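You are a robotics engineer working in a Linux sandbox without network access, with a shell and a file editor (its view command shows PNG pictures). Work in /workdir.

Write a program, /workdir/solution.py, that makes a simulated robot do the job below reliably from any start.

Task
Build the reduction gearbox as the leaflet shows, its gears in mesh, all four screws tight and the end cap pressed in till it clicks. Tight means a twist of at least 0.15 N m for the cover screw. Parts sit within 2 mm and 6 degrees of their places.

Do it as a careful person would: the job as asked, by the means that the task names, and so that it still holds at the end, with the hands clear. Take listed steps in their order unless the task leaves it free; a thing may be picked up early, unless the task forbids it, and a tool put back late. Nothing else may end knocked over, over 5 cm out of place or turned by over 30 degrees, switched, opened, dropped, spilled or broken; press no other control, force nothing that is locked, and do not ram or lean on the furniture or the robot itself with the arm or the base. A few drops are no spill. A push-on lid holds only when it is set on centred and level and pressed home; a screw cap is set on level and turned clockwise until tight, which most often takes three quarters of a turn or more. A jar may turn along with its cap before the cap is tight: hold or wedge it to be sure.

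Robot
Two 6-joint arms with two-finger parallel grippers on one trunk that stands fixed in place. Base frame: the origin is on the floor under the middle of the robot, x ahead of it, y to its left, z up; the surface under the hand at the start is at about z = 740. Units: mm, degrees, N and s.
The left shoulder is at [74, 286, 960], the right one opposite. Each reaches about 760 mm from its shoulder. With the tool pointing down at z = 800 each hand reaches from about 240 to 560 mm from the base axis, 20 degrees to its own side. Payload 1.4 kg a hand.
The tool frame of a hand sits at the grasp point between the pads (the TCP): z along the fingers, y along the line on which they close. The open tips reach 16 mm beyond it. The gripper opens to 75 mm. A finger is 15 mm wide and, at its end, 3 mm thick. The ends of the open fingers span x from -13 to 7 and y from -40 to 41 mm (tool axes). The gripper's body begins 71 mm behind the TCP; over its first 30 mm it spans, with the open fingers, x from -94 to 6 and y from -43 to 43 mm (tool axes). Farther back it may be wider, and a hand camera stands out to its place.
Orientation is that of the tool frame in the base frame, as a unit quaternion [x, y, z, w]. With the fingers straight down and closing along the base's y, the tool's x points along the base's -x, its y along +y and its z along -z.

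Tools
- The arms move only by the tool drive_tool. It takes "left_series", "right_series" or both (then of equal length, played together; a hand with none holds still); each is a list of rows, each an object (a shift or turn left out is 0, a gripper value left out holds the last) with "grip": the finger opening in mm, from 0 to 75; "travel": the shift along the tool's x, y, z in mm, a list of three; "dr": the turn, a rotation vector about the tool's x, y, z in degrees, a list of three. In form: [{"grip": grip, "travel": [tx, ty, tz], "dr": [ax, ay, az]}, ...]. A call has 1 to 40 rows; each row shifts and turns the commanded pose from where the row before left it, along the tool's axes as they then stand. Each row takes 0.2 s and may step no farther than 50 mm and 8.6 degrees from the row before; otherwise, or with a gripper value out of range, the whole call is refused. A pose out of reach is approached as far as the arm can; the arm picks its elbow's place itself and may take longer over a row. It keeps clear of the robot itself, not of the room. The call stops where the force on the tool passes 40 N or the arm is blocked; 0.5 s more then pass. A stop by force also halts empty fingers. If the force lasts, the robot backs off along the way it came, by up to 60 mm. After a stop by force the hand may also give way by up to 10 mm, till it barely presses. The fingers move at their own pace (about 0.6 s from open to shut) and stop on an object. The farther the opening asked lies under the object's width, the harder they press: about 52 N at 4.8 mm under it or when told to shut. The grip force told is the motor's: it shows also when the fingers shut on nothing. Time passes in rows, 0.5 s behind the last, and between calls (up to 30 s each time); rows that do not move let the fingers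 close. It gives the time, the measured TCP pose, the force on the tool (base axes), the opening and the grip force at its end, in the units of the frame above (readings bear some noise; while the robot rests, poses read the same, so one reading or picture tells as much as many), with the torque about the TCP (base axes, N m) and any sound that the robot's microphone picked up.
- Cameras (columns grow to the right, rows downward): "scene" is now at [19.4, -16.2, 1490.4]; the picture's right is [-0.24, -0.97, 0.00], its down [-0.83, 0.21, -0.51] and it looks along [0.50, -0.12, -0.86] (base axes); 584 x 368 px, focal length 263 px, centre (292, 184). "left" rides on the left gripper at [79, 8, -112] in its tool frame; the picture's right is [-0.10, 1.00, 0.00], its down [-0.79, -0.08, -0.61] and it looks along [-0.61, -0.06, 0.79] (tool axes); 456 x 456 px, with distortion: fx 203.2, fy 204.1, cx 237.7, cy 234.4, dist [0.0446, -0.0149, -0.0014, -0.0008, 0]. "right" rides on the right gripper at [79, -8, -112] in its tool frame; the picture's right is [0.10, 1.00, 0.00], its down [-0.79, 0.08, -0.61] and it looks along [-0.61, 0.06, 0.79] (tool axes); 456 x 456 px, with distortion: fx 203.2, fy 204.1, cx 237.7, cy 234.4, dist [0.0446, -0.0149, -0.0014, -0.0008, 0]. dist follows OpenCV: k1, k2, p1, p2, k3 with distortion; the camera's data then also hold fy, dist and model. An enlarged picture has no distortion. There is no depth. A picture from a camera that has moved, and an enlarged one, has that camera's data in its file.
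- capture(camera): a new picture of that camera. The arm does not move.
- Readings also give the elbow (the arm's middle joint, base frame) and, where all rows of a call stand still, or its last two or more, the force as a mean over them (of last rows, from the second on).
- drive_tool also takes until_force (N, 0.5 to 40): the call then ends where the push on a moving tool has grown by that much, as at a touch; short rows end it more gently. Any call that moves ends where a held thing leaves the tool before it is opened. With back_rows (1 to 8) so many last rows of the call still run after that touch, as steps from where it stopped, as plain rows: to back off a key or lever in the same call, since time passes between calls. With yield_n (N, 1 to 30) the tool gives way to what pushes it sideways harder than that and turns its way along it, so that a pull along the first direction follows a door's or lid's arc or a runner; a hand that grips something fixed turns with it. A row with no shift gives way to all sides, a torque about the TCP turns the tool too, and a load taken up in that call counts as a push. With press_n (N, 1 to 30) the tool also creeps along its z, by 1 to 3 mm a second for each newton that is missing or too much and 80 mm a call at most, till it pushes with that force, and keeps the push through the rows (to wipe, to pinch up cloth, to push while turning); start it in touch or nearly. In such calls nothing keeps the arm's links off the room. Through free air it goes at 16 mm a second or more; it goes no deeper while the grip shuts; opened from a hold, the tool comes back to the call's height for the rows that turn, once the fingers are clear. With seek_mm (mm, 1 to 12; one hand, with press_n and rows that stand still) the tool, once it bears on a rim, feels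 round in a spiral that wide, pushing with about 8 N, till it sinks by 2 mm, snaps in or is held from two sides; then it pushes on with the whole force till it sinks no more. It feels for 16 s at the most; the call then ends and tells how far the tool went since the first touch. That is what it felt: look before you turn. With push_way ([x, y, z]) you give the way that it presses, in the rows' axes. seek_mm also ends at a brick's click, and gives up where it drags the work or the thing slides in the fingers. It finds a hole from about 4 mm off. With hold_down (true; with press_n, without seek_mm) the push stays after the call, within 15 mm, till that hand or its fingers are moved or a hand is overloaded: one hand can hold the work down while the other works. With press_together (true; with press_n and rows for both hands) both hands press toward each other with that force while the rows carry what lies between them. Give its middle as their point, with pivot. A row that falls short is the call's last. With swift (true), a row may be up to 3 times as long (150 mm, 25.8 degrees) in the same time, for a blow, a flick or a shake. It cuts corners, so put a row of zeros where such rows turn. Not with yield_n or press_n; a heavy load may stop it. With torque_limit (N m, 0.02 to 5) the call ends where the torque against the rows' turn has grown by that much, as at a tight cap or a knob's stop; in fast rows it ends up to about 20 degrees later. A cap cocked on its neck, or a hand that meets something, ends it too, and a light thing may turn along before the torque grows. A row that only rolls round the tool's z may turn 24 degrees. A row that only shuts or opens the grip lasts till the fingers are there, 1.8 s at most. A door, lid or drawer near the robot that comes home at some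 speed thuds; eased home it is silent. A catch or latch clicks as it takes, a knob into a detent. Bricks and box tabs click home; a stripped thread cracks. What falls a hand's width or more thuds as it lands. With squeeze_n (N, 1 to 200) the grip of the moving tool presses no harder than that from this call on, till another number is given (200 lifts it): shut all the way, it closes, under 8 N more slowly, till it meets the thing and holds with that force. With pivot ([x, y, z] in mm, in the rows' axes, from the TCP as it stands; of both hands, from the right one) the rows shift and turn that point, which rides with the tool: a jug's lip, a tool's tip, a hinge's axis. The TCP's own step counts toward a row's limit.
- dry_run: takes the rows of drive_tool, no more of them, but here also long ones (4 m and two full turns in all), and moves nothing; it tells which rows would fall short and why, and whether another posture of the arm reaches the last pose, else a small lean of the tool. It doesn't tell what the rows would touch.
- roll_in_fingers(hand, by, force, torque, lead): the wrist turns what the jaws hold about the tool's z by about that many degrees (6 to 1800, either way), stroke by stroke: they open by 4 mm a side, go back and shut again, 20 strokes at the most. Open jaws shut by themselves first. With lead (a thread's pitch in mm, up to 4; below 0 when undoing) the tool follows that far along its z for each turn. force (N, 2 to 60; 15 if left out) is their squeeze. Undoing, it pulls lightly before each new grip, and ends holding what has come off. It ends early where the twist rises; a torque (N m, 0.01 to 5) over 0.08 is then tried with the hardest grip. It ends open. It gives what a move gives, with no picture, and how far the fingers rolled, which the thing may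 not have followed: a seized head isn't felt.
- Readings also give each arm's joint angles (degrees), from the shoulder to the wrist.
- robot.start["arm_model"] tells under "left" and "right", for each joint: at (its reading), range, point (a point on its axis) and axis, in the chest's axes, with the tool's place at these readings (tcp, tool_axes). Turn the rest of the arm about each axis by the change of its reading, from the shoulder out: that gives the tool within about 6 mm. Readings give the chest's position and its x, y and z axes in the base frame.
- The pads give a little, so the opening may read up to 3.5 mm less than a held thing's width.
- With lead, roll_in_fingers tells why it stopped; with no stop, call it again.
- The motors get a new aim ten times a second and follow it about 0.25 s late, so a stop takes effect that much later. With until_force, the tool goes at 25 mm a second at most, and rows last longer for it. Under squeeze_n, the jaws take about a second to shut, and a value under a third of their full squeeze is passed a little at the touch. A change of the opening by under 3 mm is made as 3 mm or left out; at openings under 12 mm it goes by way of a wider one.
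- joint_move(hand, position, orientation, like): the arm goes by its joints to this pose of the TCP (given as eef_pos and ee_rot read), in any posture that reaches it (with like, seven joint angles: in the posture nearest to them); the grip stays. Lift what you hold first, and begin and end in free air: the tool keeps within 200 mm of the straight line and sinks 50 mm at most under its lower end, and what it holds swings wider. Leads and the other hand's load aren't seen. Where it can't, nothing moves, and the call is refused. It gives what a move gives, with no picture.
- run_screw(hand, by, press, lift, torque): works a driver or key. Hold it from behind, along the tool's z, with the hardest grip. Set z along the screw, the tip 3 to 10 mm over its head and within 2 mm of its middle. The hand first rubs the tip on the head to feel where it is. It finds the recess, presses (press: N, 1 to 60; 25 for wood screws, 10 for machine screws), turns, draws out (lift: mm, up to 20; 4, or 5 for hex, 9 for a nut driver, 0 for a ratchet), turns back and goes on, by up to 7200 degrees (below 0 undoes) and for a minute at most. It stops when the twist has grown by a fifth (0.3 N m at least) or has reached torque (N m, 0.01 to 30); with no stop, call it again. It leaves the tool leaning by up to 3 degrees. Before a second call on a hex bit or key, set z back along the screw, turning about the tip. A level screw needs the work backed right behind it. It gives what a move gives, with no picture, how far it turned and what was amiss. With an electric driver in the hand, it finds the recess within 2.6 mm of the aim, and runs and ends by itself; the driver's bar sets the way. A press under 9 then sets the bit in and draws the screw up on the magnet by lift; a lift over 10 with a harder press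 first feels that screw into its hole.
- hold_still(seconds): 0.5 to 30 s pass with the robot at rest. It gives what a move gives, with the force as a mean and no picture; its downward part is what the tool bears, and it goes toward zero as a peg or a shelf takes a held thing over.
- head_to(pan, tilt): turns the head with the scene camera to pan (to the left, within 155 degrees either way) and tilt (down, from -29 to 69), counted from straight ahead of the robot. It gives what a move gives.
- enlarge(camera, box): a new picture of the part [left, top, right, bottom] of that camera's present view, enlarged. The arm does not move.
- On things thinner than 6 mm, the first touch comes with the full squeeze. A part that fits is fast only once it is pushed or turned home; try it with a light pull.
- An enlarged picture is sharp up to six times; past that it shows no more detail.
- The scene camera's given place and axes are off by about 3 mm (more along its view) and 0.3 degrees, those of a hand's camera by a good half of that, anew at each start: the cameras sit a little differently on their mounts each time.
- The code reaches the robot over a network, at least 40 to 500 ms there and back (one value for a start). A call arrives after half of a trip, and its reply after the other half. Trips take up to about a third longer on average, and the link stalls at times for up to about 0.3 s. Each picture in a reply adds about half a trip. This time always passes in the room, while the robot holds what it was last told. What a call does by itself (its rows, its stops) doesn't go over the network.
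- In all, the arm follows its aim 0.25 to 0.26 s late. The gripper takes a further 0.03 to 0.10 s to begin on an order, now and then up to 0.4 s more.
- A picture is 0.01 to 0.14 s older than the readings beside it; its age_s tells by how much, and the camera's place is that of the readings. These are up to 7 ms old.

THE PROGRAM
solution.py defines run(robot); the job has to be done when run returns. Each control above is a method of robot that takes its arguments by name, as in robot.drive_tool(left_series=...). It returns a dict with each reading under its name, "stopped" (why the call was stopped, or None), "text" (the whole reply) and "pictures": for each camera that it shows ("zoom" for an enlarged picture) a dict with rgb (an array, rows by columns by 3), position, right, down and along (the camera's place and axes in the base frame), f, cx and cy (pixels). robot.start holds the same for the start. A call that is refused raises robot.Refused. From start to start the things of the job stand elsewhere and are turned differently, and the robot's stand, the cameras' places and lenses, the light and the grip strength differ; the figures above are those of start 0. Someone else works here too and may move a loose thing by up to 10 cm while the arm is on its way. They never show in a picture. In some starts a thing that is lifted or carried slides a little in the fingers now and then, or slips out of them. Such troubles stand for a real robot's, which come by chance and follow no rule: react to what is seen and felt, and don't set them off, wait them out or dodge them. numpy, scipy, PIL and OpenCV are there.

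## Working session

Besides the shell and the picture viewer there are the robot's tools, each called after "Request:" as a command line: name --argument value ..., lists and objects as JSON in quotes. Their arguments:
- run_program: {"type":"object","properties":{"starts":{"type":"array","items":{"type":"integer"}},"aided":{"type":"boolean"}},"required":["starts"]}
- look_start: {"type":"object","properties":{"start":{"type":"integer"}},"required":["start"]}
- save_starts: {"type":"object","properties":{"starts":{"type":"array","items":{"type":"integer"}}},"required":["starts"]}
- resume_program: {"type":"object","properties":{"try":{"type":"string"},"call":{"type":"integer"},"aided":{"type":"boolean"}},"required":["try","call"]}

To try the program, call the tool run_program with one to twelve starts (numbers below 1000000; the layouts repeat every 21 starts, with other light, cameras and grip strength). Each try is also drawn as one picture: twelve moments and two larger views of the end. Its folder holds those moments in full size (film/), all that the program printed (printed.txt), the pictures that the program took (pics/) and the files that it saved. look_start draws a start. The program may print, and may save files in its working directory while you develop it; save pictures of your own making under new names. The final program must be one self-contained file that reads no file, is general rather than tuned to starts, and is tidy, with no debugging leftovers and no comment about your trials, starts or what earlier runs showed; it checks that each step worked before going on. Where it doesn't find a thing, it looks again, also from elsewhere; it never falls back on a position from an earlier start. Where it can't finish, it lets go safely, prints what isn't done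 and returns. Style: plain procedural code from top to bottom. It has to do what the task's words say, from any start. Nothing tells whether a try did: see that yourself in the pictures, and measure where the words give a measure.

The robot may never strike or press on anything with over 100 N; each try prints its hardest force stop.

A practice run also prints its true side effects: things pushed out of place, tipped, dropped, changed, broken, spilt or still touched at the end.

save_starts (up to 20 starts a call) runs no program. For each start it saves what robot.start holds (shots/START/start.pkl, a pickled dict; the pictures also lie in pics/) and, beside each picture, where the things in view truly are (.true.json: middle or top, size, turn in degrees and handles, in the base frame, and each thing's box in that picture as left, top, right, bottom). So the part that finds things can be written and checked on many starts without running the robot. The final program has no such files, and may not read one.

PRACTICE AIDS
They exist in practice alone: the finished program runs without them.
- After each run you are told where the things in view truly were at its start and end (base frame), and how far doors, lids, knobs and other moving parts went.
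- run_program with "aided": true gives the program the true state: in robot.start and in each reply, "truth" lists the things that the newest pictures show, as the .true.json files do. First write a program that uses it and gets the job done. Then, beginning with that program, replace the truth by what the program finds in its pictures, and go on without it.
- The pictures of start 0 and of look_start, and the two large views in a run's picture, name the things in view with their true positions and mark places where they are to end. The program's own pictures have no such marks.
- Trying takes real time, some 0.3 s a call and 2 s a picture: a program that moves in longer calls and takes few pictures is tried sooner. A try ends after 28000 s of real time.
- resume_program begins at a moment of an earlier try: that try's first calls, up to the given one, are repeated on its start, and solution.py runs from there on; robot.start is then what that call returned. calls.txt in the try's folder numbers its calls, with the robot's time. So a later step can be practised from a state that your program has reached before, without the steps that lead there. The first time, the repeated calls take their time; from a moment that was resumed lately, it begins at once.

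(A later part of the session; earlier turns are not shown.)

```bash
cd /workdir && ls && wc -l src/*.py tests/*.py && python lg.py 032_89 | head -150
```

```text
arm0.py
build.py
dev.py
e1.py
e2.py
e3.py
e4.py
e5.py
e6.py
e7.py
e8.py
ed.py
fits23.pkl
fits24.pkl
fits44.pkl
head.py
kin.py
kin0.py
layouts.py
lg.py
mont.py
pics
refit.py
runs
shape.py
shots
show.py
solution.py
src
src_bak1
src_bak2
src_bak3
start0
t1.py
t10.py
t11.py
t12.py
t13.py
t14.py
t15.py
t16.py
t17.py
t18.py
t19.py
t2.py
t20.py
t21.py
t22.py
t23.py
t24.py
t25.py
t26.py
t27.py
t28.py
t29.py
t3.py
t30.py
t31.py
t32.py
t33.py
t34.py
t35.py
t36.py
t37.py
t38.py
t39.py
t3b.py
t4.py
t40.py
t41.py
t42.py
t43.py
t44.py
t45.py
t5.py
t6.py
t7.py
t8.py
t9.py
tests
v
vis0.py
   198 src/1_base.py
   147 src/2_shapes.py
   206 src/3_vision.py
   230 src/4_survey.py
   251 src/5_motion.py
   430 src/6_grasps.py
   281 src/7_steps.py
    28 src/9_run.py
    45 tests/a.py
    20 tests/b.py
    26 tests/c.py
    24 tests/c0.py
    22 tests/d.py
    21 tests/drill.py
   140 tests/log.py
  2069 total
##### 032_89
[10 11s] STEP 0
  [26 65s] SLIDE plan housing right 18.3 [683. -68.] -> [483. -8.] yaw 137 -> 92 w 11 at [88. 0.] tilt 42 ['bearing', 'bearing', 'cluster', 'cap'] 2.6s
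  [28 89s] look r cluster q 0.30 None
  [28 89s] TROUBLE the cluster isn't where it was <locate,pick,fetch,relocate,prepare
  [44 139s] SLIDE plan housing right 16.3 [683. -69.] -> [483. -9.] yaw 137 -> 92 w 11 at [88. 0.] tilt 42 ['bearing', 'bearing', 'cap'] 2.0s
  [50 166s] SET DOWN [ 476. -538. 740.] lean 0
  [56 178s] SLIDE plan housing right 14.3 [683. -69.] -> [483. -9.] yaw 137 -> 92 w 11 at [88. 0.] tilt 42 ['bearing', 'bearing'] 2.4s
  [62 193s] SET DOWN [ 450. -184. 740.] lean 0
  [68 202s] SLIDE plan housing right 12.3 [683. -69.] -> [483. -9.] yaw 137 -> 92 w 11 at [88. 0.] tilt 42 ['bearing'] 2.6s
  [74 215s] SET DOWN [ 444. -279. 740.] lean 0
  [80 225s] SLIDE plan housing right 10.3 [683. -69.] -> [483. -9.] yaw 137 -> 92 w 11 at [88. 0.] tilt 42 [] 2.7s
  [90 244s] TROUBLE the fingers have missed the housing <pick,slide,relocate,prepare
  [106 288s] SLIDE plan housing right 12.2 [683. -69.] -> [483. -9.] yaw 137 -> 92 w 11 at [88. 0.] tilt 42 [] 1.7s
  [114 316s] TROUBLE the fingers have missed the housing <pick,slide,relocate,prepare
  [130 358s] SLIDE plan housing right 14.2 [683. -69.] -> [483. -9.] yaw 137 -> 92 w 11 at [88. 0.] tilt 42 [] 1.9s
  [140 390s] TROUBLE the fingers have missed the housing <pick,slide,relocate,prepare
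  [156 436s] SLIDE plan housing right 17.1 [682. -69.] -> [482. -9.] yaw 137 -> 92 w 11 at [88. 0.] tilt 42 [] 1.6s
  [166 466s] TROUBLE the fingers have missed the housing <pick,slide,relocate,prepare
  [182 509s] SLIDE plan housing right 18.2 [683. -69.] -> [483. -9.] yaw 137 -> 92 w 11 at [88. 0.] tilt 42 [] 2.3s
  [192 544s] TROUBLE the fingers have missed the housing <pick,slide,relocate,prepare
  [192 544s] END built 0 troubles 6
```

```bash
cd /workdir && cat src/1_base.py src/2_shapes.py
```

```text
"""Builds the reduction gearbox of the leaflet.

The head camera maps the bench. The hand cameras fit outline models of the parts, first to
calibrate the arms and then to guide every grasp and every insertion. Lengths are in mm, angles
in degrees, and a pose is a 4 x 4 matrix in the base frame.
"""
from contextlib import suppress

import cv2
import numpy as np
from numpy.linalg import inv, norm
from scipy.optimize import least_squares
from scipy.spatial.transform import Rotation

X, Y, Z = np.eye(3)
BENCH = 740.0
SIDE = {"left": 1, "right": -1}
LIMITS = np.array([[-148, 173], [-88, 118], [2, 175], [-88, 88], [2, 178], [-118, 118]], float)
STIFFNESS = np.radians([250, 250, 250, 11, 11, 9.5])   # of the joints, in N m a degree

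cv2.setNumThreads(1)
state = {}   # the robot, its last readings and all that has been measured in this run


class Trouble(Exception):
    """A check has failed."""


def require(condition, trouble):
    if not condition:
        raise Trouble(trouble)


# ---------------------------------------------------------------- poses

def frame(place=(0, 0, 0), axes=np.eye(3)):
    place, axes = np.asarray(place, float), np.asarray(axes, float)
    pose = np.zeros(np.broadcast_shapes(place.shape[:-1], axes.shape[:-2]) + (4, 4))
    pose[..., :3, :3], pose[..., :3, 3], pose[..., 3, 3] = axes, place, 1
    return pose


def turn(axis, degrees):
    """The pose (or poses) that turns about a unit axis."""
    vectors = np.radians(degrees)[..., None] * axis
    axes = Rotation.from_rotvec(vectors.reshape(-1, 3)).as_matrix()
    return frame(axes=axes.reshape(vectors.shape[:-1] + (3, 3)))


def twist(six):
    return frame(six[:3], Rotation.from_rotvec(six[3:], degrees=True).as_matrix())


def untwist(pose):
    return np.r_[pose[:3, 3], Rotation.from_matrix(pose[:3, :3]).as_rotvec(degrees=True)]


def apply(pose, points):
    """Points of a frame in the frame above; for several poses, one set of points for each."""
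    shift = pose[..., None, :3, 3] if pose.ndim > 2 else pose[:3, 3]
    return np.asarray(points, float) @ np.swapaxes(pose[..., :3, :3], -1, -2) + shift


def raised(pose, height):
    return frame(np.asarray(height, float)[..., None] * Z) @ pose


def heading(vector):
    return np.degrees(np.arctan2(vector[..., 1], vector[..., 0]))


def lean(pose):
    return np.degrees(np.arccos(np.clip(pose[..., 2, 2], -1, 1)))


def standing(x, y, yaw=0.0):
    return frame([x, y, BENCH]) @ turn(Z, yaw)


def pointing(azimuth, tilt):
    """Tool axes with a level closing line; the fingers lean from straight down toward the azimuth."""
    return turn(Z, azimuth) @ turn(Y, 180 - np.asarray(tilt, float))


# ---------------------------------------------------------------- kinematics

def arm_base(hand):
    return np.array([60, 300 * SIDE[hand], 960.0])


def forward(hand, joints):
    s, q = SIDE[hand], np.moveaxis(np.asarray(joints, float), -1, 0)
    return (frame(arm_base(hand)) @ turn(Z, -s * q[0]) @ frame([20, 0, 0]) @ turn(Y, q[1])
            @ frame([0, 0, 264]) @ turn(Y, q[2]) @ frame([-60, 0, 245]) @ turn(Y, q[3])
            @ frame([0, 0, 73.9]) @ turn(X, s * (90 - q[4])) @ turn(Z, -s * q[5]) @ frame([44.2, 0, 166.3]))


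def inverse(hand, pose):
    """Joint angles for tool poses, and the room left to the nearest limit of reach or angle."""
    s, axes = SIDE[hand], pose[..., :3, :3]
    wrist = pose[..., :3, 3] - axes @ [44.2, 0, 166.3] - arm_base(hand)
    swing = heading(wrist)
    local = turn(Z, -swing)[..., :3, :3] @ axes
    side = np.arcsin(np.clip(-local[..., 1, 2], -1, 1))
    pitch = np.arctan2(local[..., 0, 2], local[..., 2, 2]) % (2 * np.pi)
    roll = np.arctan2(local[..., 1, 0], local[..., 1, 1])
    out = np.hypot(wrist[..., 0], wrist[..., 1]) - 20 - 73.9 * np.sin(pitch)
    up = wrist[..., 2] - 73.9 * np.cos(pitch)
    span, forearm = np.hypot(out, up), np.hypot(60, 245)
    bend = np.arccos(np.clip((span ** 2 - 264 ** 2 - forearm ** 2) / (2 * 264 * forearm), -1, 1))
    shoulder = np.arctan2(out, up) - np.arctan2(forearm * np.sin(bend), 264 + forearm * np.cos(bend))
    elbow = bend + np.arctan2(60, 245)
    joints = np.degrees(np.stack([-s * np.radians(swing), shoulder, elbow, pitch - shoulder - elbow,
                                  np.pi / 2 - s * side, -s * roll], -1))
    angle_room = np.minimum(joints - LIMITS[:, 0], LIMITS[:, 1] - joints).min(-1)
    return joints, np.minimum(2 * angle_room, 264 + forearm - span)


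def room(hand, pose):
    """How far tool poses are from the arm's limits, given the offsets of its joint readings."""
    joints, left = inverse(hand, pose)
    joints = joints - state["offsets"][hand]
    return np.minimum(left, 2 * np.minimum(joints - LIMITS[:, 0], LIMITS[:, 1] - joints).min(-1))


def jacobian(hand, pose):
    """For each joint, the tool's shift in metres and its turn in radians for a radian of it."""
    joints = inverse(hand, pose)[0]
    here = forward(hand, joints)
    moves = np.array([untwist(inv(here) @ moved) for moved in forward(hand, joints + 0.01 * np.eye(6))])
    return np.c_[moves[:, :3] @ here[:3, :3].T * np.degrees(0.1), moves[:, 3:] @ here[:3, :3].T * 100]


def straining(hand, pose, load):
    """What to command so that the soft arm stands at a pose and exerts a force and a torque there."""
    return shifted_joints(hand, pose, jacobian(hand, pose) @ load / STIFFNESS)


# ---------------------------------------------------------------- readings and plain moves

def call(control, **arguments):
    try:
        reply = getattr(state["robot"], control)(**arguments)
    except state["robot"].Refused as refusal:
        raise Trouble(f"the robot has refused a call ({refusal})")
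    state["read"].update(reply)
    state["heard"] += str(reply.get("heard", ""))
    return reply


def read_pose(hand):
    read = state["read"]
    return frame(read[hand + "_eef_pos"], Rotation.from_quat(read[hand + "_ee_rot"]).as_matrix())


def opening(hand):
    return state["read"][hand + "_opening"]


def shifted_joints(hand, pose, offsets):
    joints = inverse(hand, pose)[0]
    return forward(hand, joints + offsets) @ inv(forward(hand, joints)) @ pose


def tool(hand):
    """Where the tool truly is."""
    return shifted_joints(hand, read_pose(hand), state["offsets"][hand])


def drive(hand, poses, grip=None, step=40.0, rest=0, start=None, **options):
    """Sets the fingers, takes the tool through the poses on straight lines, and rests for some rows. The
    rows count from where the tool is, which makes up for its lag, or else from a commanded start."""
    rows = [] if grip is None else [{"grip": float(np.clip(grip, 0, 75))}]
    here = read_pose(hand) if start is None else shifted_joints(hand, start, -state["offsets"][hand])
    for pose in poses:
        goal = shifted_joints(hand, pose, -state["offsets"][hand])
        shift, spin = goal[:3, 3] - here[:3, 3], untwist(inv(here) @ goal)[3:]
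        count = int(max(norm(shift) / step, norm(spin) / (25 if options.get("swift") else 8))) + 1
        for _ in range(count):
            row = np.r_[shift @ here[:3, :3], spin] / count
            rows.append({"travel": row[:3].tolist(), "dr": row[3:].tolist()})
            here = here @ twist(row)
    rows += [{} for _ in range(rest)]
    for first in range(0, len(rows), 40):
        reply = call("drive_tool", **{hand + "_series": rows[first:first + 40]}, **options)
        if reply["stopped"]:
            break
    return reply


def move(hand, poses, **options):
    """A drive that is meant to meet nothing hard and to lose nothing."""
    stopped = drive(hand, poses, rest=1, **options)["stopped"]
    require(not stopped, stopped)


def set_grip(hand, width, **options):
    return drive(hand, [], grip=width, **options)


# ---------------------------------------------------------------- shapes of the parts
# A block is (x, y, half length, half width, corner radius, bottom, top). A rim is the outline of a
# block at one height, with +1 where its inside is the brighter side, -1 the darker, 0 either.
# The two rims of a CHAMFER are easily mixed up, so in sharp views they count only where they hide what is behind.

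CHAMFER = 2
COUNTS = {"bearing": 6, "output": 1, "cluster": 1, "pinion": 1, "cover": 1, "screw": 4, "cap": 1}
SHAFTS = ("output", "cluster", "pinion")
FLANGE, POCKET_FLOOR = 49.0, 6.6
POCKETS = (-45, 0, 45)
SCREW_HOLES = [(x, y) for x in (-80, 80) for y in (-35, 35)]
DOWELS = [(30, 42.5), (-30, -42.5)]


def disc(radius, bottom, top, x=0, y=0):
    return x, y, radius, radius, radius, bottom, top


def ring(radius, height, polarity=0, x=0, y=0):
    return x, y, radius, radius, radius, height, polarity


def outline(x, y, half_x, half_y, radius, height, step):
    """Points and counter-clockwise tangents round a rectangle with round corners."""
    points, normals = [], []
    for k, signs in enumerate(((1, 1), (-1, 1), (-1, -1), (1, -1))):
        corner = np.multiply(signs, [half_x - radius, half_y - radius])
        count = max(4, int(1.57 * radius / step))
        angles = (k + (np.arange(count) + 0.5) / count) * np.pi / 2
        normals.append(np.c_[np.cos(angles), np.sin(angles)])
        points.append(corner + radius * normals[-1])
        out = np.array([np.cos((k + 1) * np.pi / 2), np.sin((k + 1) * np.pi / 2)])
        along = np.arange(step / 2, 2 * abs(corner[k % 2]), step)
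        normals.append(np.tile(out, (len(along), 1)))
        points.append(corner + radius * out + np.outer(along, [-out[1], out[0]]))
    points, normals = np.vstack(points) + [x, y], np.vstack(normals)
    level = np.zeros(len(points))
    return np.c_[points, level + height], np.c_[-normals[:, 1], normals[:, 0], level]


def shape(blocks, rims, rods=(), hollows=(), step=1.0, dark=False):
    """An outline model. Rods show their two sides; of a dark thing only the silhouette counts."""
    lines = [outline(*rim[:6], step) for rim in rims]
    return {"blocks": blocks, "hollows": hollows, "rods": rods, "dark": dark,
            "points": np.vstack([points for points, _ in lines]),
            "tangents": np.vstack([tangents for _, tangents in lines]),
            "polarity": np.concatenate([[rim[6]] * len(line[0]) for rim, line in zip(rims, lines)])}


def shaft_shape(length, gears):
    """A shaft with gears, each given as (root radius, bottom, top) from the lowest up."""
    root, _, top = gears[-1]
    blocks = [disc(4.5, 0, length), disc(5.82, 1.4, length - 1.4), disc(8.55, 8, 45.5)]
    blocks += [disc(*gear) for gear in gears] + [disc(r + 4.4, low + 1.5, high - 2) for r, low, high in gears]
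    rims = [ring(4.5, length), ring(5.82, length - 1.4), ring(8.55, 45.5), ring(root, top), ring(8.55, 8), ring(4.5, 0)]
    return shape(blocks, rims, [(5.82, 48.5, length - 2), (8.55, top + 1, 45), (8.55, 8.5, gears[0][1])])


SHAPES = {
    "housing": shape(
        [(0, 0, 94, 48, 13, 0, FLANGE)] + [disc(2.95, 0, 56.7, *at) for at in DOWELS],
        [(0, 0, 94, 48, 13.2, FLANGE, 1), (0, 0, 82, 37, 34.4, FLANGE, -1)]
        + [ring(3.3, FLANGE, -1, *at) for at in SCREW_HOLES]
        + [ring(*size, x) for x in POCKETS for size in ((15.2, 13.5, -1), (14.1, POCKET_FLOOR, 1))],
        hollows=[(0, 0, 82, 37, 34.4, 13.5, 60)] + [disc(14.12, POCKET_FLOOR, 20, x) for x in POCKETS], step=2.0),
    "cover": shape(
        [(0, 0, 93.7, 47.8, 12.7, 0, 6.75), (0, 0, 92.7, 46.8, 12, 0, 7.9), (0, 0, 66, 21, 21, 0, 16.4),
         (0, 0, 64.6, 19.6, 19.6, 0, 18)],
        [(0, 0, *size, CHAMFER) for size in ((93.75, 47.8, 12.7, 0.35), (93.75, 47.8, 12.7, 6.75), (92.7, 46.8, 12, 7.9),
                                             (66, 21, 21, 16.4), (64.6, 19.6, 19.6, 18))]
        + [ring(4.11, 7.9, -1, *at) for at in SCREW_HOLES] + [ring(2.97, 7.9, 0, *at) for at in DOWELS]
        + [ring(*size, CHAMFER, x) for x in POCKETS for size in ((14.12, 16.8), (15.2, 18))],
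        hollows=[disc(14.12, 6, 30, x) for x in POCKETS] + [disc(15.2, 16.8, 30, x) for x in POCKETS]
        + [disc(9.2, -5, 30, x) for x in POCKETS] + [disc(4.1, -5, 30, *at) for at in SCREW_HOLES], step=1.5),
    "bearing": shape([disc(14, 1, 6.9), disc(13, 0, 8)], [ring(8.42, 8), ring(11.74, 8)], step=0.7),
    "cap": shape([disc(14, 0, 4), disc(17, 3.9, 10.8), disc(15.8, 4, 12)],
                 [ring(17, 10.8), ring(17, 3.9), ring(15.8, 12)], [(17, 4, 10.8)], dark=True),
    "screw": shape([disc(3.0, 0, 16), disc(3.8, 0.9, 16), disc(6.5, 16, 23.5), disc(6.0, 16, 24)],
                   [ring(3.0, 0), ring(3.8, 0.9), ring(6.5, 16), ring(6.5, 23.5), ring(6.0, 24)],
                   [(3.8, 1, 16), (6.5, 16, 23.5)], step=0.7, dark=True),
    "output": shaft_shape(80, [(26.5, 8.5, 21.1)]),
    "cluster": shaft_shape(55.5, [(13.05, 8.5, 21.1), (26.5, 24, 36.7)]),
    "pinion": shaft_shape(80, [(13.05, 24, 37)]),
}

# One finger's outline as the hand camera sees it, with y counted from the finger's inner face.
FINGER_EDGE = np.array([[6.28, 14.79, -30.04], [5.89, 7.59, -12.08], [5.66, 2.7, 16.15],
                        [4.99, 0.1, 15.39], [-6.12, -0.11, 14.41], [-28.46, 0.47, -11.46]])
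# Its cross sections: z, x of the back, x of the front, thickness.
FINGER_CUTS = np.array([[-58, -94, 7, 25], [-43, -70, 7, 20], [-30, -49, 7, 15], [-12, -30, 6.5, 7.6],
                        [1, -19, 6.5, 5.4], [16, -6, 6, 2.7]])


def block_distance(points, block):
    x, y, half_x, half_y, radius, bottom, top = block
    u, v = abs(points[..., 0] - x) - half_x + radius, abs(points[..., 1] - y) - half_y + radius
    flat = np.hypot(np.maximum(u, 0), np.maximum(v, 0)) + np.minimum(np.maximum(u, v), 0) - radius
    return np.maximum(flat, np.maximum(bottom - points[..., 2], points[..., 2] - top))


def distance(model, points):
    """Signed distance of points, given in the model's own frame, from its body."""
    if "parts" in model:
        return np.min([distance(part, apply(inv(seat), points)) for part, seat in model["parts"]], 0)
    gap = np.min([block_distance(points, block) for block in model["blocks"]], 0)
    for hollow in model["hollows"]:
        gap = np.maximum(gap, -block_distance(points, hollow))
    return gap


def gearbox_shape():
    """The outline model of the gearbox as far as it is built, in the housing's frame."""
    parts = [("housing", np.eye(4))] + state["built"]
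    shown = ("cover" if "cover" in dict(parts) else "housing", "bearing")
    edged = [(SHAPES[kind], seat) for kind, seat in parts if kind in shown]
    return {"parts": [(SHAPES[kind], seat) for kind, seat in parts], "dark": False,
            "points": np.vstack([apply(seat, model["points"]) for model, seat in edged]),
            "tangents": np.vstack([model["tangents"] @ seat[:3, :3].T for model, seat in edged]),
            "polarity": np.concatenate([model["polarity"] for model, _ in edged])}


def block_points(block, step):
    return np.vstack([outline(*block[:5], height, step)[0] for height in block[5:]])


def finger_points(width, side):
    """Points on the two faces of one finger, in the tool frame."""
    z = np.r_[-58:-10:8, -10:15:4, 16]
    back, front, thick = (np.interp(z, FINGER_CUTS[:, 0], FINGER_CUTS[:, k]) for k in (1, 2, 3))
    return np.vstack([np.c_[back + share * (front - back), side * (width / 2 + y), z]
                      for share in np.linspace(0, 1, 7) for y in (0 * z, thick)])


def both_fingers(width):
    return np.vstack([finger_points(width, 1), finger_points(width, -1)])


def body_blocks(hand):
    """The gripper's body, the wrist and the hand camera, in the tool frame."""
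    return [(-44, 0, 51, 44, 5, -100, -58), (-44, 0, 36, 29, 5, -100, -58), (-44, 0, 21, 14, 5, -100, -58),
            disc(32, -170, -100, -44), (85, 8 * SIDE[hand], 15, 15, 2, -132, -102), (35, 0, 45, 8, 2, -126, -112)]


def body_points(hand):
    return np.vstack([block_points(block, 14) for block in body_blocks(hand)])
```

```bash
cd /workdir && cat src/3_vision.py src/4_survey.py
```

```text
# ---------------------------------------------------------------- fitting outlines to pictures

def pixels(view, points):
    """Where points of the base frame lie in a view."""
    local = apply(inv(view["pose"]), points)
    return local[..., :2] / np.maximum(local[..., 2:], 1) * view["f"] + view["centre"]


def on_level(view, pixel, height):
    """The points at a height that lie behind pixels."""
    flat = (np.asarray(pixel, float) - view["centre"]) / view["f"]
    rays = np.concatenate([flat, np.ones_like(flat[..., :1])], -1) @ view["pose"][:3, :3].T
    eye = view["pose"][:3, 3]
    return eye + rays * (height - eye[2]) / np.minimum(rays[..., 2:], -1e-3)


def sample(image, at):
    flat = at.reshape(len(at), -1, 2).astype("f4")
    values = cv2.remap(image, flat[..., 0], flat[..., 1], cv2.INTER_LINEAR, borderMode=cv2.BORDER_REPLICATE)
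    return values.reshape(at.shape[:-1] + image.shape[2:])


def as_view(picture):
    axes = np.column_stack([picture["right"], picture["down"], picture["along"]])
    rgb = cv2.GaussianBlur(np.asarray(picture["rgb"], "f4"), (0, 0), 0.7)
    return {"rgb": rgb, "f": picture["f"], "centre": np.array([picture["cx"], picture["cy"]]) - 0.5,
            "pose": frame(picture["position"], Rotation.from_matrix(axes).as_matrix()),
            "free": np.ones(rgb.shape[:2], "f4")}


def hide(view, points):
    """Marks what lies behind the hull of these points as hidden in a view."""
    hull = cv2.convexHull(np.clip(pixels(view, points), -9000, 9000).astype("i4"))
    cv2.fillConvexPoly(view["free"], hull, 0)
    cv2.polylines(view["free"], [hull], True, 0, 7)
    view.pop("slopes", None)


def hide_thing(view, kind, pose):
    for block in SHAPES[kind]["blocks"]:
        hide(view, apply(pose, block_points(block, 4)))


def enlarged(camera, whole, middle, share):
    """A picture of a share of a camera's whole view, round a pixel of it."""
    size = np.array(whole["rgb"].shape[1::-1], float)
    half = size / 2 * np.clip(share, 1 / 6, 1)
    middle = np.clip(middle, half, size - half)
    box = np.r_[middle - half, middle + half].tolist()
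    return as_view(call("enlarge", camera=camera, box=box)["pictures"]["zoom"])


def zoom(camera, whole, points):
    at = pixels(whole, points)
    return enlarged(camera, whole, (at.min(0) + at.max(0)) / 2, (np.ptp(at, axis=0) / whole["rgb"].shape[1::-1]).max())


def camera_view(camera, points):
    """What a camera sees round the points, with the camera where it truly is and the hands marked as hidden."""
    lens = state["lens"][camera]
    pose = tool(camera) @ state["mount"][camera] if camera in SIDE else state["head error"] @ lens["pose"]
    view = dict(zoom(camera, dict(lens, pose=pose), points), pose=pose)
    for hand in [camera] if camera in SIDE else SIDE:
        for side in (1, -1):
            finger = finger_points(opening(hand), side)
            for part in (finger[:, 2] >= -11, finger[:, 2] <= -9):
                hide(view, apply(tool(hand), finger[part]))
        for block in [(-44, 0, 51, 60, 5, -75, -56)] if camera == hand else body_blocks(hand):
            hide(view, apply(tool(hand), block_points(block, 20)))
    return view


def surround(model, pose, margin):
    """Points that enclose a thing with a margin."""
    points = apply(pose, model["points"][::3])
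    return np.vstack([points + margin * way for way in (X, -X, Y, -Y)])


def visible_edges(view, model, pose):
    """The model's edge points that the camera can see, their pixels, normals there and polarities.
    A view may bring a map of the heights of other things that stand in its way."""
    eye = apply(inv(pose), view["pose"][:3, 3])
    points, tangents, polarity = [model["points"]], [model["tangents"]], [model["polarity"]]
    for radius, bottom, top in model.get("rods", ()):
        z = np.arange(bottom + 0.5, top, 1.0)
        for side in (1, -1):
            angle = np.arctan2(eye[1], eye[0]) + side * np.arccos(min(radius / norm(eye[:2]), 1))
            points.append(np.c_[0 * z + radius * np.cos(angle), 0 * z + radius * np.sin(angle), z])
            tangents.append(np.tile(side * Z, (len(z), 1)))
            polarity.append(0 * z)
    points, tangents, polarity = np.vstack(points), np.vstack(tangents), np.concatenate(polarity)
    at = pixels(view, apply(pose, points))
    along = pixels(view, apply(pose, points + 0.1 * tangents)) - at
    normals = along[:, ::-1] * [-1, 1] / (norm(along, axis=1)[:, None] + 1e-12)
    keep, steps = np.ones(len(points), bool), np.r_[0.8, 1.6, 2.6, 4:30:2, 30:90:4]
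    rays = (eye - points) / norm(eye - points, axis=1)[:, None]
    if "heights" in view:
        sights = apply(pose, points[:, None] + steps[:, None] * rays[:, None])
        keep &= (sights[..., 2] > look_up(view["heights"], sights) - 2.5).all(1)
    if "dark" in model:
        steps = np.r_[steps, -steps] if model["dark"] else steps
        keep &= distance(model, points[:, None] + steps[:, None] * rays[:, None]).min(1) > -0.05
        chamfer = keep & (polarity == CHAMFER) & (view["f"] > norm(eye))
        keep[chamfer] = distance(model, points[chamfer, None] - steps[:4, None] * rays[chamfer, None]).min(1) > -0.05
        polarity = np.where(polarity == CHAMFER, 0, polarity)
        if model["dark"]:
            aside = 0.6 * np.c_[normals, 0 * polarity] @ (inv(pose) @ view["pose"])[:3, :3].T
            depth = distance(model, (points + aside)[:, None] + steps[:, None] * rays[:, None]).min(1)
            polarity = np.where(depth > 0, -1, 1)
    keep = np.flatnonzero(keep)
    if np.ptp(points[:, 0]) > 100:   # the far edges of a large thing crowd together and would outvote the near ones
        keep = keep[np.sort(np.unique(np.round(at[keep] / 3) @ [1, 1j], return_index=True)[1])]
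    return points[keep], at[keep], normals[keep], polarity[keep]


def in_sight(view, at):
    inside = ((at > 3) & (at < np.array(view["rgb"].shape[1::-1]) - 4)).all(1)
    return inside & (sample(view["free"], at[:, None])[:, 0] > 0.5)


def nearest_edges(view, at, normals, polarity, reach):
    """Along each normal: the offset of the likeliest edge in the picture, and a weight for it."""
    offsets = np.arange(-reach - 1.5, reach + 1.6, 0.5)
    line = at[:, None] + offsets[:, None] * normals[:, None]
    profile = sum(sample(view["rgb"], line + k * normals[:, None, ::-1] * [-1, 1]) for k in (-1, 0, 1)) / 3
    slope, offsets = profile[:, 2:] - profile[:, :-2], offsets[1:-1]
    strength = norm(slope, axis=2) * (slope.sum(2) * polarity[:, None] <= 0)
    peaks = (strength[:, 1:-1] >= strength[:, :-2]) & (strength[:, 1:-1] > strength[:, 2:])
    score = peaks * np.sqrt(strength[:, 1:-1]) * np.exp(-(offsets[1:-1] / reach) ** 2)
    rows, best = np.arange(len(at)), score.argmax(1) + 1
    before, peak, after = (strength[rows, best + k] for k in (-1, 0, 1))
    contrast = peak / (profile[rows, best + 1].mean(1) + 30) * (score.max(1) > 0)
    between = 0.25 * (before - after) / np.minimum(before - 2 * peak + after, -1e-6)
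    return offsets[best] + np.clip(between, -0.5, 0.5), np.clip((contrast - 0.035) / 0.12, 0, 1)


def fit(view, model, pose, spread, reaches=(8, 5, 3, 2.5, 2.5)):
    """Refines a pose so that the model's edges meet the picture's, within a spread of six numbers
    along and about the model's axes. Gives the pose and the share of edge points that match."""
    start, stiffness = pose, np.diag(1 / np.square(spread))
    for reach in reaches:
        points, at, normals, polarity = visible_edges(view, model, pose)
        seen = in_sight(view, at)
        if seen.sum() < max(12, 0.25 * len(seen)):
            return start, 0.0
        points, at, normals, polarity = points[seen], at[seen], normals[seen], polarity[seen]
        offsets, trust = nearest_edges(view, at, normals, polarity, reach)
        goals = at + offsets[:, None] * normals
        for _ in range(4):
            relative = inv(view["pose"]) @ pose
            local = apply(relative, points)
            errors = ((goals - pixels(view, apply(pose, points))) * normals).sum(1)
            slope = np.c_[normals, -(normals * local[:, :2]).sum(1) / local[:, 2]] * view["f"] / local[:, 2:]
            slope = slope @ relative[:3, :3]
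            slope = np.c_[slope, np.radians(np.cross(points, slope))]
            weighted = slope.T * trust / (1 + (4 * errors / reach) ** 2) ** 2
            pull = weighted @ errors + stiffness @ untwist(inv(pose) @ start)
            pose = pose @ twist(np.linalg.solve(weighted @ slope + stiffness, pull))
    return pose, float(np.mean((abs(errors) < 1.2) & (trust > 0.1)))


def slope_maps(view):
    """At half size, how plainly the picture has an edge of each of 16 directions, with either polarity or its own."""
    if "slopes" not in view:
        small = cv2.GaussianBlur(cv2.pyrDown(np.log(view["rgb"] + 30)), (0, 0), 0.8)
        shown = cv2.erode(cv2.resize(view["free"], small.shape[1::-1]), np.ones((3, 3)))
        dx, dy = (np.moveaxis(cv2.Sobel(small, -1, k, 1 - k), 2, 0) * shown / 8 for k in (1, 0))
        maps = []
        for angle in np.arange(8, dtype="f4") * np.pi / 8:
            across, along = dx * np.cos(angle) + dy * np.sin(angle), dx * np.sin(angle) - dy * np.cos(angle)
            maps.append(np.clip([abs(across).sum(0), -across.sum(0), across.sum(0)] - 0.7 * abs(along).sum(0), 0, 0.2))
        view["slopes"] = [(either, own) for either, own, _ in maps] + [(either, own) for either, _, own in maps]
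    return view["slopes"]


def search(view, model, poses, span):
    """Slides each pose by up to span mm across and down the picture: level, where the camera looks steeply.
    Gives the best places, best first."""
    slopes, found = slope_maps(view), []
    for pose in poses:
        points, at, normals, polarity = visible_edges(view, model, pose)
        chosen = np.arange(0, len(at), len(at) // 150 + 1)
        points, middle = apply(pose, points), apply(pose, model["points"].mean(0))
        depth = apply(inv(view["pose"]), middle)[2]
        if view["pose"][2, 3] - middle[2] > depth / 2:
            strides = on_level(view, pixels(view, middle) + 2 * np.eye(2), middle[2]) - middle
        else:
            strides = 2 * view["pose"][:3, :2].T * depth / view["f"]
        far = (span / norm(strides, axis=1)).astype(int) + 1
        flows = np.stack([pixels(view, points + stride) - at for stride in strides], -1) / 2
        bins = np.round(heading(normals * np.where(polarity < 0, -1, 1)[:, None]) / 22.5).astype(int) % 16
        votes = np.zeros(2 * far[::-1] + 1, "f4")
        for k in chosen:
            votes += cv2.warpAffine(slopes[bins[k]][int(polarity[k] != 0)], np.c_[flows[k], at[k] / 2 - flows[k] @ far],
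                                    votes.shape[::-1], flags=cv2.INTER_NEAREST | cv2.WARP_INVERSE_MAP)
        shift = np.array(np.unravel_index(votes.argmax(), votes.shape))[::-1] - far
        found.append((votes.max() / max(len(chosen), 1), frame(shift @ strides) @ pose))
    return [pose for _, pose in sorted(found, key=lambda item: -item[0])]


def match(view, model, poses, span, spread, tries=3):
    """The best fit of a model near any of these poses, and its quality."""
    return max((fit(view, model, pose, spread) for pose in search(view, model, poses, span)[:tries]),
               key=lambda result: result[1])


# ---------------------------------------------------------------- the map of the bench
# The map is a view from the head straight down, with one pixel to a millimetre of the bench.

MAP_CORNER, MAP_SIZE = np.array([920, 700]), (740, 1400)
TILES = [(385, 370), (385, 0), (385, -390), (670, 390), (670, 0), (670, -410)]
RACK_TOP, RACK_SCREW_FOOT = BENCH + 13, BENCH + 4
RESTING_LEANS = {"bearing": (), "cap": (180,), "screw": (78, 180), "pinion": (63, 90, 105),
                 "output": (21, 90, 113), "cluster": (37, 46, 90, 143)}


def cell(points):
    """Column and row in the map under points."""
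    return (MAP_CORNER - np.asarray(points)[..., :2])[..., ::-1]


def look_up(grid, points):
    at = np.round(cell(points)).astype(int)
    return grid[np.clip(at[..., 1], 0, MAP_SIZE[0] - 1), np.clip(at[..., 0], 0, MAP_SIZE[1] - 1)]


def paint(grid, points, value, lower=False):
    """Raises (or lowers) the map to a value within the hull of the points."""
    hull = cv2.convexHull(np.clip(np.round(cell(points)), 0, np.array(MAP_SIZE[::-1]) - 1).astype("i4"))
    left, top, width, height = cv2.boundingRect(hull)
    inside = cv2.fillConvexPoly(np.zeros((height, width), "u1"), hull - np.int32([left, top]), 1) > 0
    part = grid[top:top + height, left:left + width]
    part[inside] = (np.minimum if lower else np.maximum)(part[inside], value)


def round_kernel(radius):
    return cv2.getStructuringElement(cv2.MORPH_ELLIPSE, (2 * radius + 1, 2 * radius + 1))


def blobs(mask, least, join=0):
    """The pixels of each connected patch of at least so many, largest first."""
    _, labels, stats, _ = cv2.connectedComponentsWithStats(cv2.dilate(mask.astype("u1"), round_kernel(join)))
    patches = [np.argwhere((labels == k) & mask)[:, ::-1] for k in np.flatnonzero(stats[:, 4] >= least) if k]
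    return sorted((patch for patch in patches if len(patch) >= least), key=len, reverse=True)


def stitch(tiles):
    eye = tiles[0]["pose"][:3, 3]
    view = {"f": eye[2] - BENCH, "centre": cell(eye), "pose": frame(eye, np.column_stack([-Y, -X, -Z])),
            "rgb": np.zeros(MAP_SIZE + (3,), "f4")}
    ground = on_level(view, np.indices(MAP_SIZE).transpose(1, 2, 0)[..., ::-1], BENCH)
    border = np.zeros(MAP_SIZE)
    for tile in tiles:
        at = pixels(tile, ground)
        inner = np.minimum(at, np.array(tile["rgb"].shape[1::-1]) - 1 - at).min(-1) * sample(tile["free"], at)
        view["rgb"][inner > border] = sample(tile["rgb"], at)[inner > border]
        border = np.maximum(border, inner)
    view["free"] = (border > 0).astype("f4")
    return view


def colours(view):
    """Masks of the colours that matter, judged against the mat's own colour."""
    logs, middle = np.log(view["rgb"] + 6), np.s_[220:560:4, 300:1100:4]
    usual = np.median(logs[middle][view["free"][middle] > 0], axis=0)
    red, green, blue = np.moveaxis(logs - usual, -1, 0)
    light, warm, cool = (red + green + blue) / 3, red - green, blue - green
    mat, fixture = (abs(warm - 0.02) < 0.12) & (abs(cool) < 0.09) & (light > -1.1), cool > 0.4
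    return {"mat": mat, "blue": fixture, "thing": ~mat & ~fixture, "black": ~fixture & (green < -0.85),
            "dark": ~mat & (cool < 0.55) & (green < -0.3),
            "red": (warm > 0.6) & (cool > -0.33 * warm), "brass": (warm > 0.4) & (cool < -0.33 * warm)}


def resting(kind, middle, leaning, azimuth, level=BENCH):
    """The pose of a thing that rests on a level with its middle over a point."""
    model = SHAPES[kind]
    centred = turn(Z, azimuth) @ turn(Y, leaning) @ frame([0, 0, -max(b[6] for b in model["blocks"]) / 2])
    lowest = min(apply(centred, block_points(block, 1))[:, 2].min() for block in model["blocks"])
    return frame([middle[0], middle[1], level - lowest]) @ centred


def resting_poses(kind, middle, level=BENCH):
    return [resting(kind, middle, leaning, azimuth, level) for leaning in RESTING_LEANS[kind]
            for azimuth in np.arange(0.0, 360, 360 if leaning == 180 else 20)]


def middle_of(kind, pose):
    return apply(pose, [0, 0, max(block[6] for block in SHAPES[kind]["blocks"]) / 2])


def rest_spread(kind, pose, height=1.0):
    """How freely a fit may move a resting thing, along and about its own axes."""
    if kind in ("housing", "cover"):
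        return 8, 8, height, 0.3 * height, 0.3 * height, 6
    if lean(pose) < 45 or lean(pose) > 170:
        tip = 4 if kind in SHAFTS or 2 < lean(pose) < 45 else 0.5
        return 6, 6, height, tip, tip, 0.01
    return height + 0.5, 6, 6, 10, 2 if kind == "screw" else 6, 0.01


def match_resting(view, kind, poses, span, height=1.0, tries=3):
    fits = [fit(view, SHAPES[kind], pose, rest_spread(kind, pose, height))
            for pose in search(view, SHAPES[kind], poses, span)[:tries]]
    return max(fits, key=lambda result: result[1])


def silhouette(view, blocks, pose):
    inside = np.zeros(view["free"].shape, "u1")
    for block in blocks:
        at = np.round(pixels(view, apply(pose, block_points(block, 2))))
        cv2.fillConvexPoly(inside, cv2.convexHull(at.astype("i4")), 1)
    return inside > 0


def hide_clutter(view, masks):
    """Hides the leaflet and all else that reaches the map's far border. Gives the mat and the clutter's heights."""
    bare = np.zeros(MAP_SIZE, "u1")
    patch = blobs(cv2.morphologyEx(masks["mat"].astype("u1"), cv2.MORPH_OPEN, round_kernel(3)) > 0, 1)[0]
    bare[tuple(patch.T[::-1])] = 1
    mat = cv2.fillConvexPoly(np.zeros(MAP_SIZE, "u1"), cv2.convexHull(patch.astype("i4")), 1)
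    solid = cv2.morphologyEx(((1 - bare) * view["free"]).astype("u1"), cv2.MORPH_OPEN, np.ones((41, 41)))
    labels = cv2.connectedComponents(solid)[1]
    clutter = cv2.dilate((np.isin(labels, labels[:40]) * solid).astype("u1") * mat, round_kernel(6))
    view["free"] *= (1 - clutter) * mat
    return (mat > 0) & (clutter == 0), BENCH + np.minimum(4 * cv2.distanceTransform(clutter, cv2.DIST_L2, 3), 300)


def add_fixtures(view, masks, heights):
    """Enters the key, its stand and the racks in the heights, and hides their fittings. Gives the racks' tops."""
    for patch in blobs(masks["red"] & (view["free"] > 0), 700):
        bar = on_level(view, patch, BENCH + 100)
        paint(heights, bar, BENCH + 114)
        hide(view, bar)
    racks = np.zeros(MAP_SIZE, "u1")
    for patch in blobs(masks["blue"] & (view["free"] > 0), 900, join=6):
        top = RACK_TOP if np.ptp(patch[:, 0]) > 110 else BENCH + 40
        low, high = np.zeros(MAP_SIZE, "u1"), np.zeros(MAP_SIZE, "u1")
        paint(low, on_level(view, patch, BENCH), 1)
        paint(high, on_level(view, patch, top - 3), 1)
        heights[(low & high) > 0] = np.maximum(heights[(low & high) > 0], top)
        if top == RACK_TOP:
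            racks |= low
        else:
            hide(view, on_level(view, patch, BENCH))
    return racks > 0


def find_slab(view, model):
    """Where the gearbox or the loose cover stands on the bench, or None."""
    poses = [standing(560, -60, yaw) for yaw in np.arange(0, 180, 4.0)]
    pose, quality = match(view, model, poses, (480, 300), (8, 8, 3, 1, 1, 6))
    return standing(*pose[:2, 3], heading(pose[:3, 0])) if quality > 0.35 else None


def find_bearings(view, masks):
    radius = np.hypot(*np.indices((35, 35)) - 17)
    seal = ((radius > 8.5) & (radius < 12.3)).astype("f4")
    pattern = (seal - 1.5 * (radius < 6.5) - 0.5 * (radius > 14.5)) / seal.sum()
    votes = cv2.filter2D(masks["red"] * view["free"], -1, pattern.astype("f4"))
    found = []
    while votes.max() > 0.2:
        row, column = np.unravel_index(votes.argmax(), votes.shape)
        found.append(standing(*on_level(view, [column, row], BENCH + 8)[:2]))
        cv2.circle(votes, (int(column), int(row)), 22, 0, -1)
    return found


def find_round(view, masks, kind, patch, racks):
    """The best pose of a round part at a patch of the map, upright or as it may lie, and a score for it."""
    mine, shown, blocks = np.zeros(MAP_SIZE, bool), view["free"] > 0, SHAPES[kind]["blocks"]
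    mine[tuple(patch.T[::-1])] = True
    middle = on_level(view, patch.mean(0), BENCH + {"cap": 9, "screw": 7}.get(kind, 24))
    span = 22 if kind in SHAFTS else 8

    def scored(pose, quality):
        core = silhouette(view, [max(blocks, key=lambda block: block[2])], pose)
        filled = 1 - (core & masks["mat"]).sum() / max(core.sum(), 1)
        if kind == "screw":
            filled *= min(1, (core & masks["black"]).sum() / max(core.sum(), 1) / (0.2 if lean(pose) < 45 else 0.6))
        return pose, quality * filled * ((silhouette(view, blocks, pose) & mine).sum() / len(patch)) ** 0.5

    def centred(pose):
        moments = cv2.moments((silhouette(view, blocks, pose) & shown).astype("u1"))
        centre = np.array([moments["m10"], moments["m01"]]) / max(moments["m00"], 1)
        return frame(middle - on_level(view, centre, middle[2])) @ pose

    def likeness(pose):
        inside = silhouette(view, blocks, pose) & shown
        return (inside & mine).sum() / (inside | mine).sum()

    fits = [(None, 0.0)]
    if kind != "screw":
        fits.append(scored(*match_resting(view, kind, [standing(*middle[:2])], span)))
    elif racks[mine].mean() > 0.6:
        foot = frame([*on_level(view, patch.mean(0), RACK_SCREW_FOOT + 19)[:2], RACK_SCREW_FOOT])
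        return scored(*match_resting(dict(view, heights=np.full(MAP_SIZE, RACK_TOP + 2)), kind, [foot], span))
    if fits[-1][1] < 0.62 and kind in SHAFTS:
        poses = sorted(map(centred, resting_poses(kind, middle) + [standing(*middle[:2])]), key=likeness)[-8:]
        tried = [match_resting(view, kind, [pose], 4) for pose in poses]
        fits.append(scored(*max(tried, key=lambda result: result[1] * likeness(result[0]) ** 2)))
    elif fits[-1][1] < 0.62:
        for pose in search(view, SHAPES[kind], resting_poses(kind, middle), span)[:6]:
            pose, score = scored(*fit(view, SHAPES[kind], pose, rest_spread(kind, pose)))
            fits.append((pose, score - 0.1 * (lean(pose) > 170)))
    return max(fits, key=lambda result: result[1])


def find_loose(view, masks, wanted, racks):
    """The round parts that the map shows; wanted tells how many of each kind there should be."""
    found = []

    def add(kind, pose):
        found.append({"kind": kind, "pose": pose})
        hide_thing(view, kind, pose)

    def likely(kind, pose):
        return not any(kind == other and norm(pose[:2, 3] - place[:2]) < 15 for other, place in state["ruled out"])

    for pose in [pose for pose in find_bearings(view, masks) if likely("bearing", pose)][:wanted["bearing"]]:
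        add("bearing", pose)
    for kind, colour, least, most in (("cluster", "brass", 500, 9000), ("output", "thing", 1600, 9000),
                                      ("cap", "dark", 500, 1900), ("pinion", "thing", 300, 3000),
                                      ("screw", "dark", 60, 700)):
        mask = cv2.morphologyEx((masks[colour] * view["free"]).astype("u1"), cv2.MORPH_OPEN, round_kernel(3)) > 0
        patches = [patch for patch in blobs(mask, least, join=3 * (colour == "thing"))
                   if len(patch) < most and max(norm(patch.mean(0) - cell(arm_base(hand))) < 790 for hand in SIDE)]
        fits = [find_round(view, masks, kind, patch, racks) for patch in patches[:10 * bool(wanted[kind])]]
        fits = [(pose, score) for pose, score in fits if score > 0.35 and likely(kind, pose)]
        taken = []
        for pose, _ in sorted(fits, key=lambda result: -result[1]):
            if len(taken) < wanted[kind] and all(norm(middle_of(kind, pose) - other) > 10 for other in taken):
                taken.append(middle_of(kind, pose))
                add(kind, pose)
    return found
```

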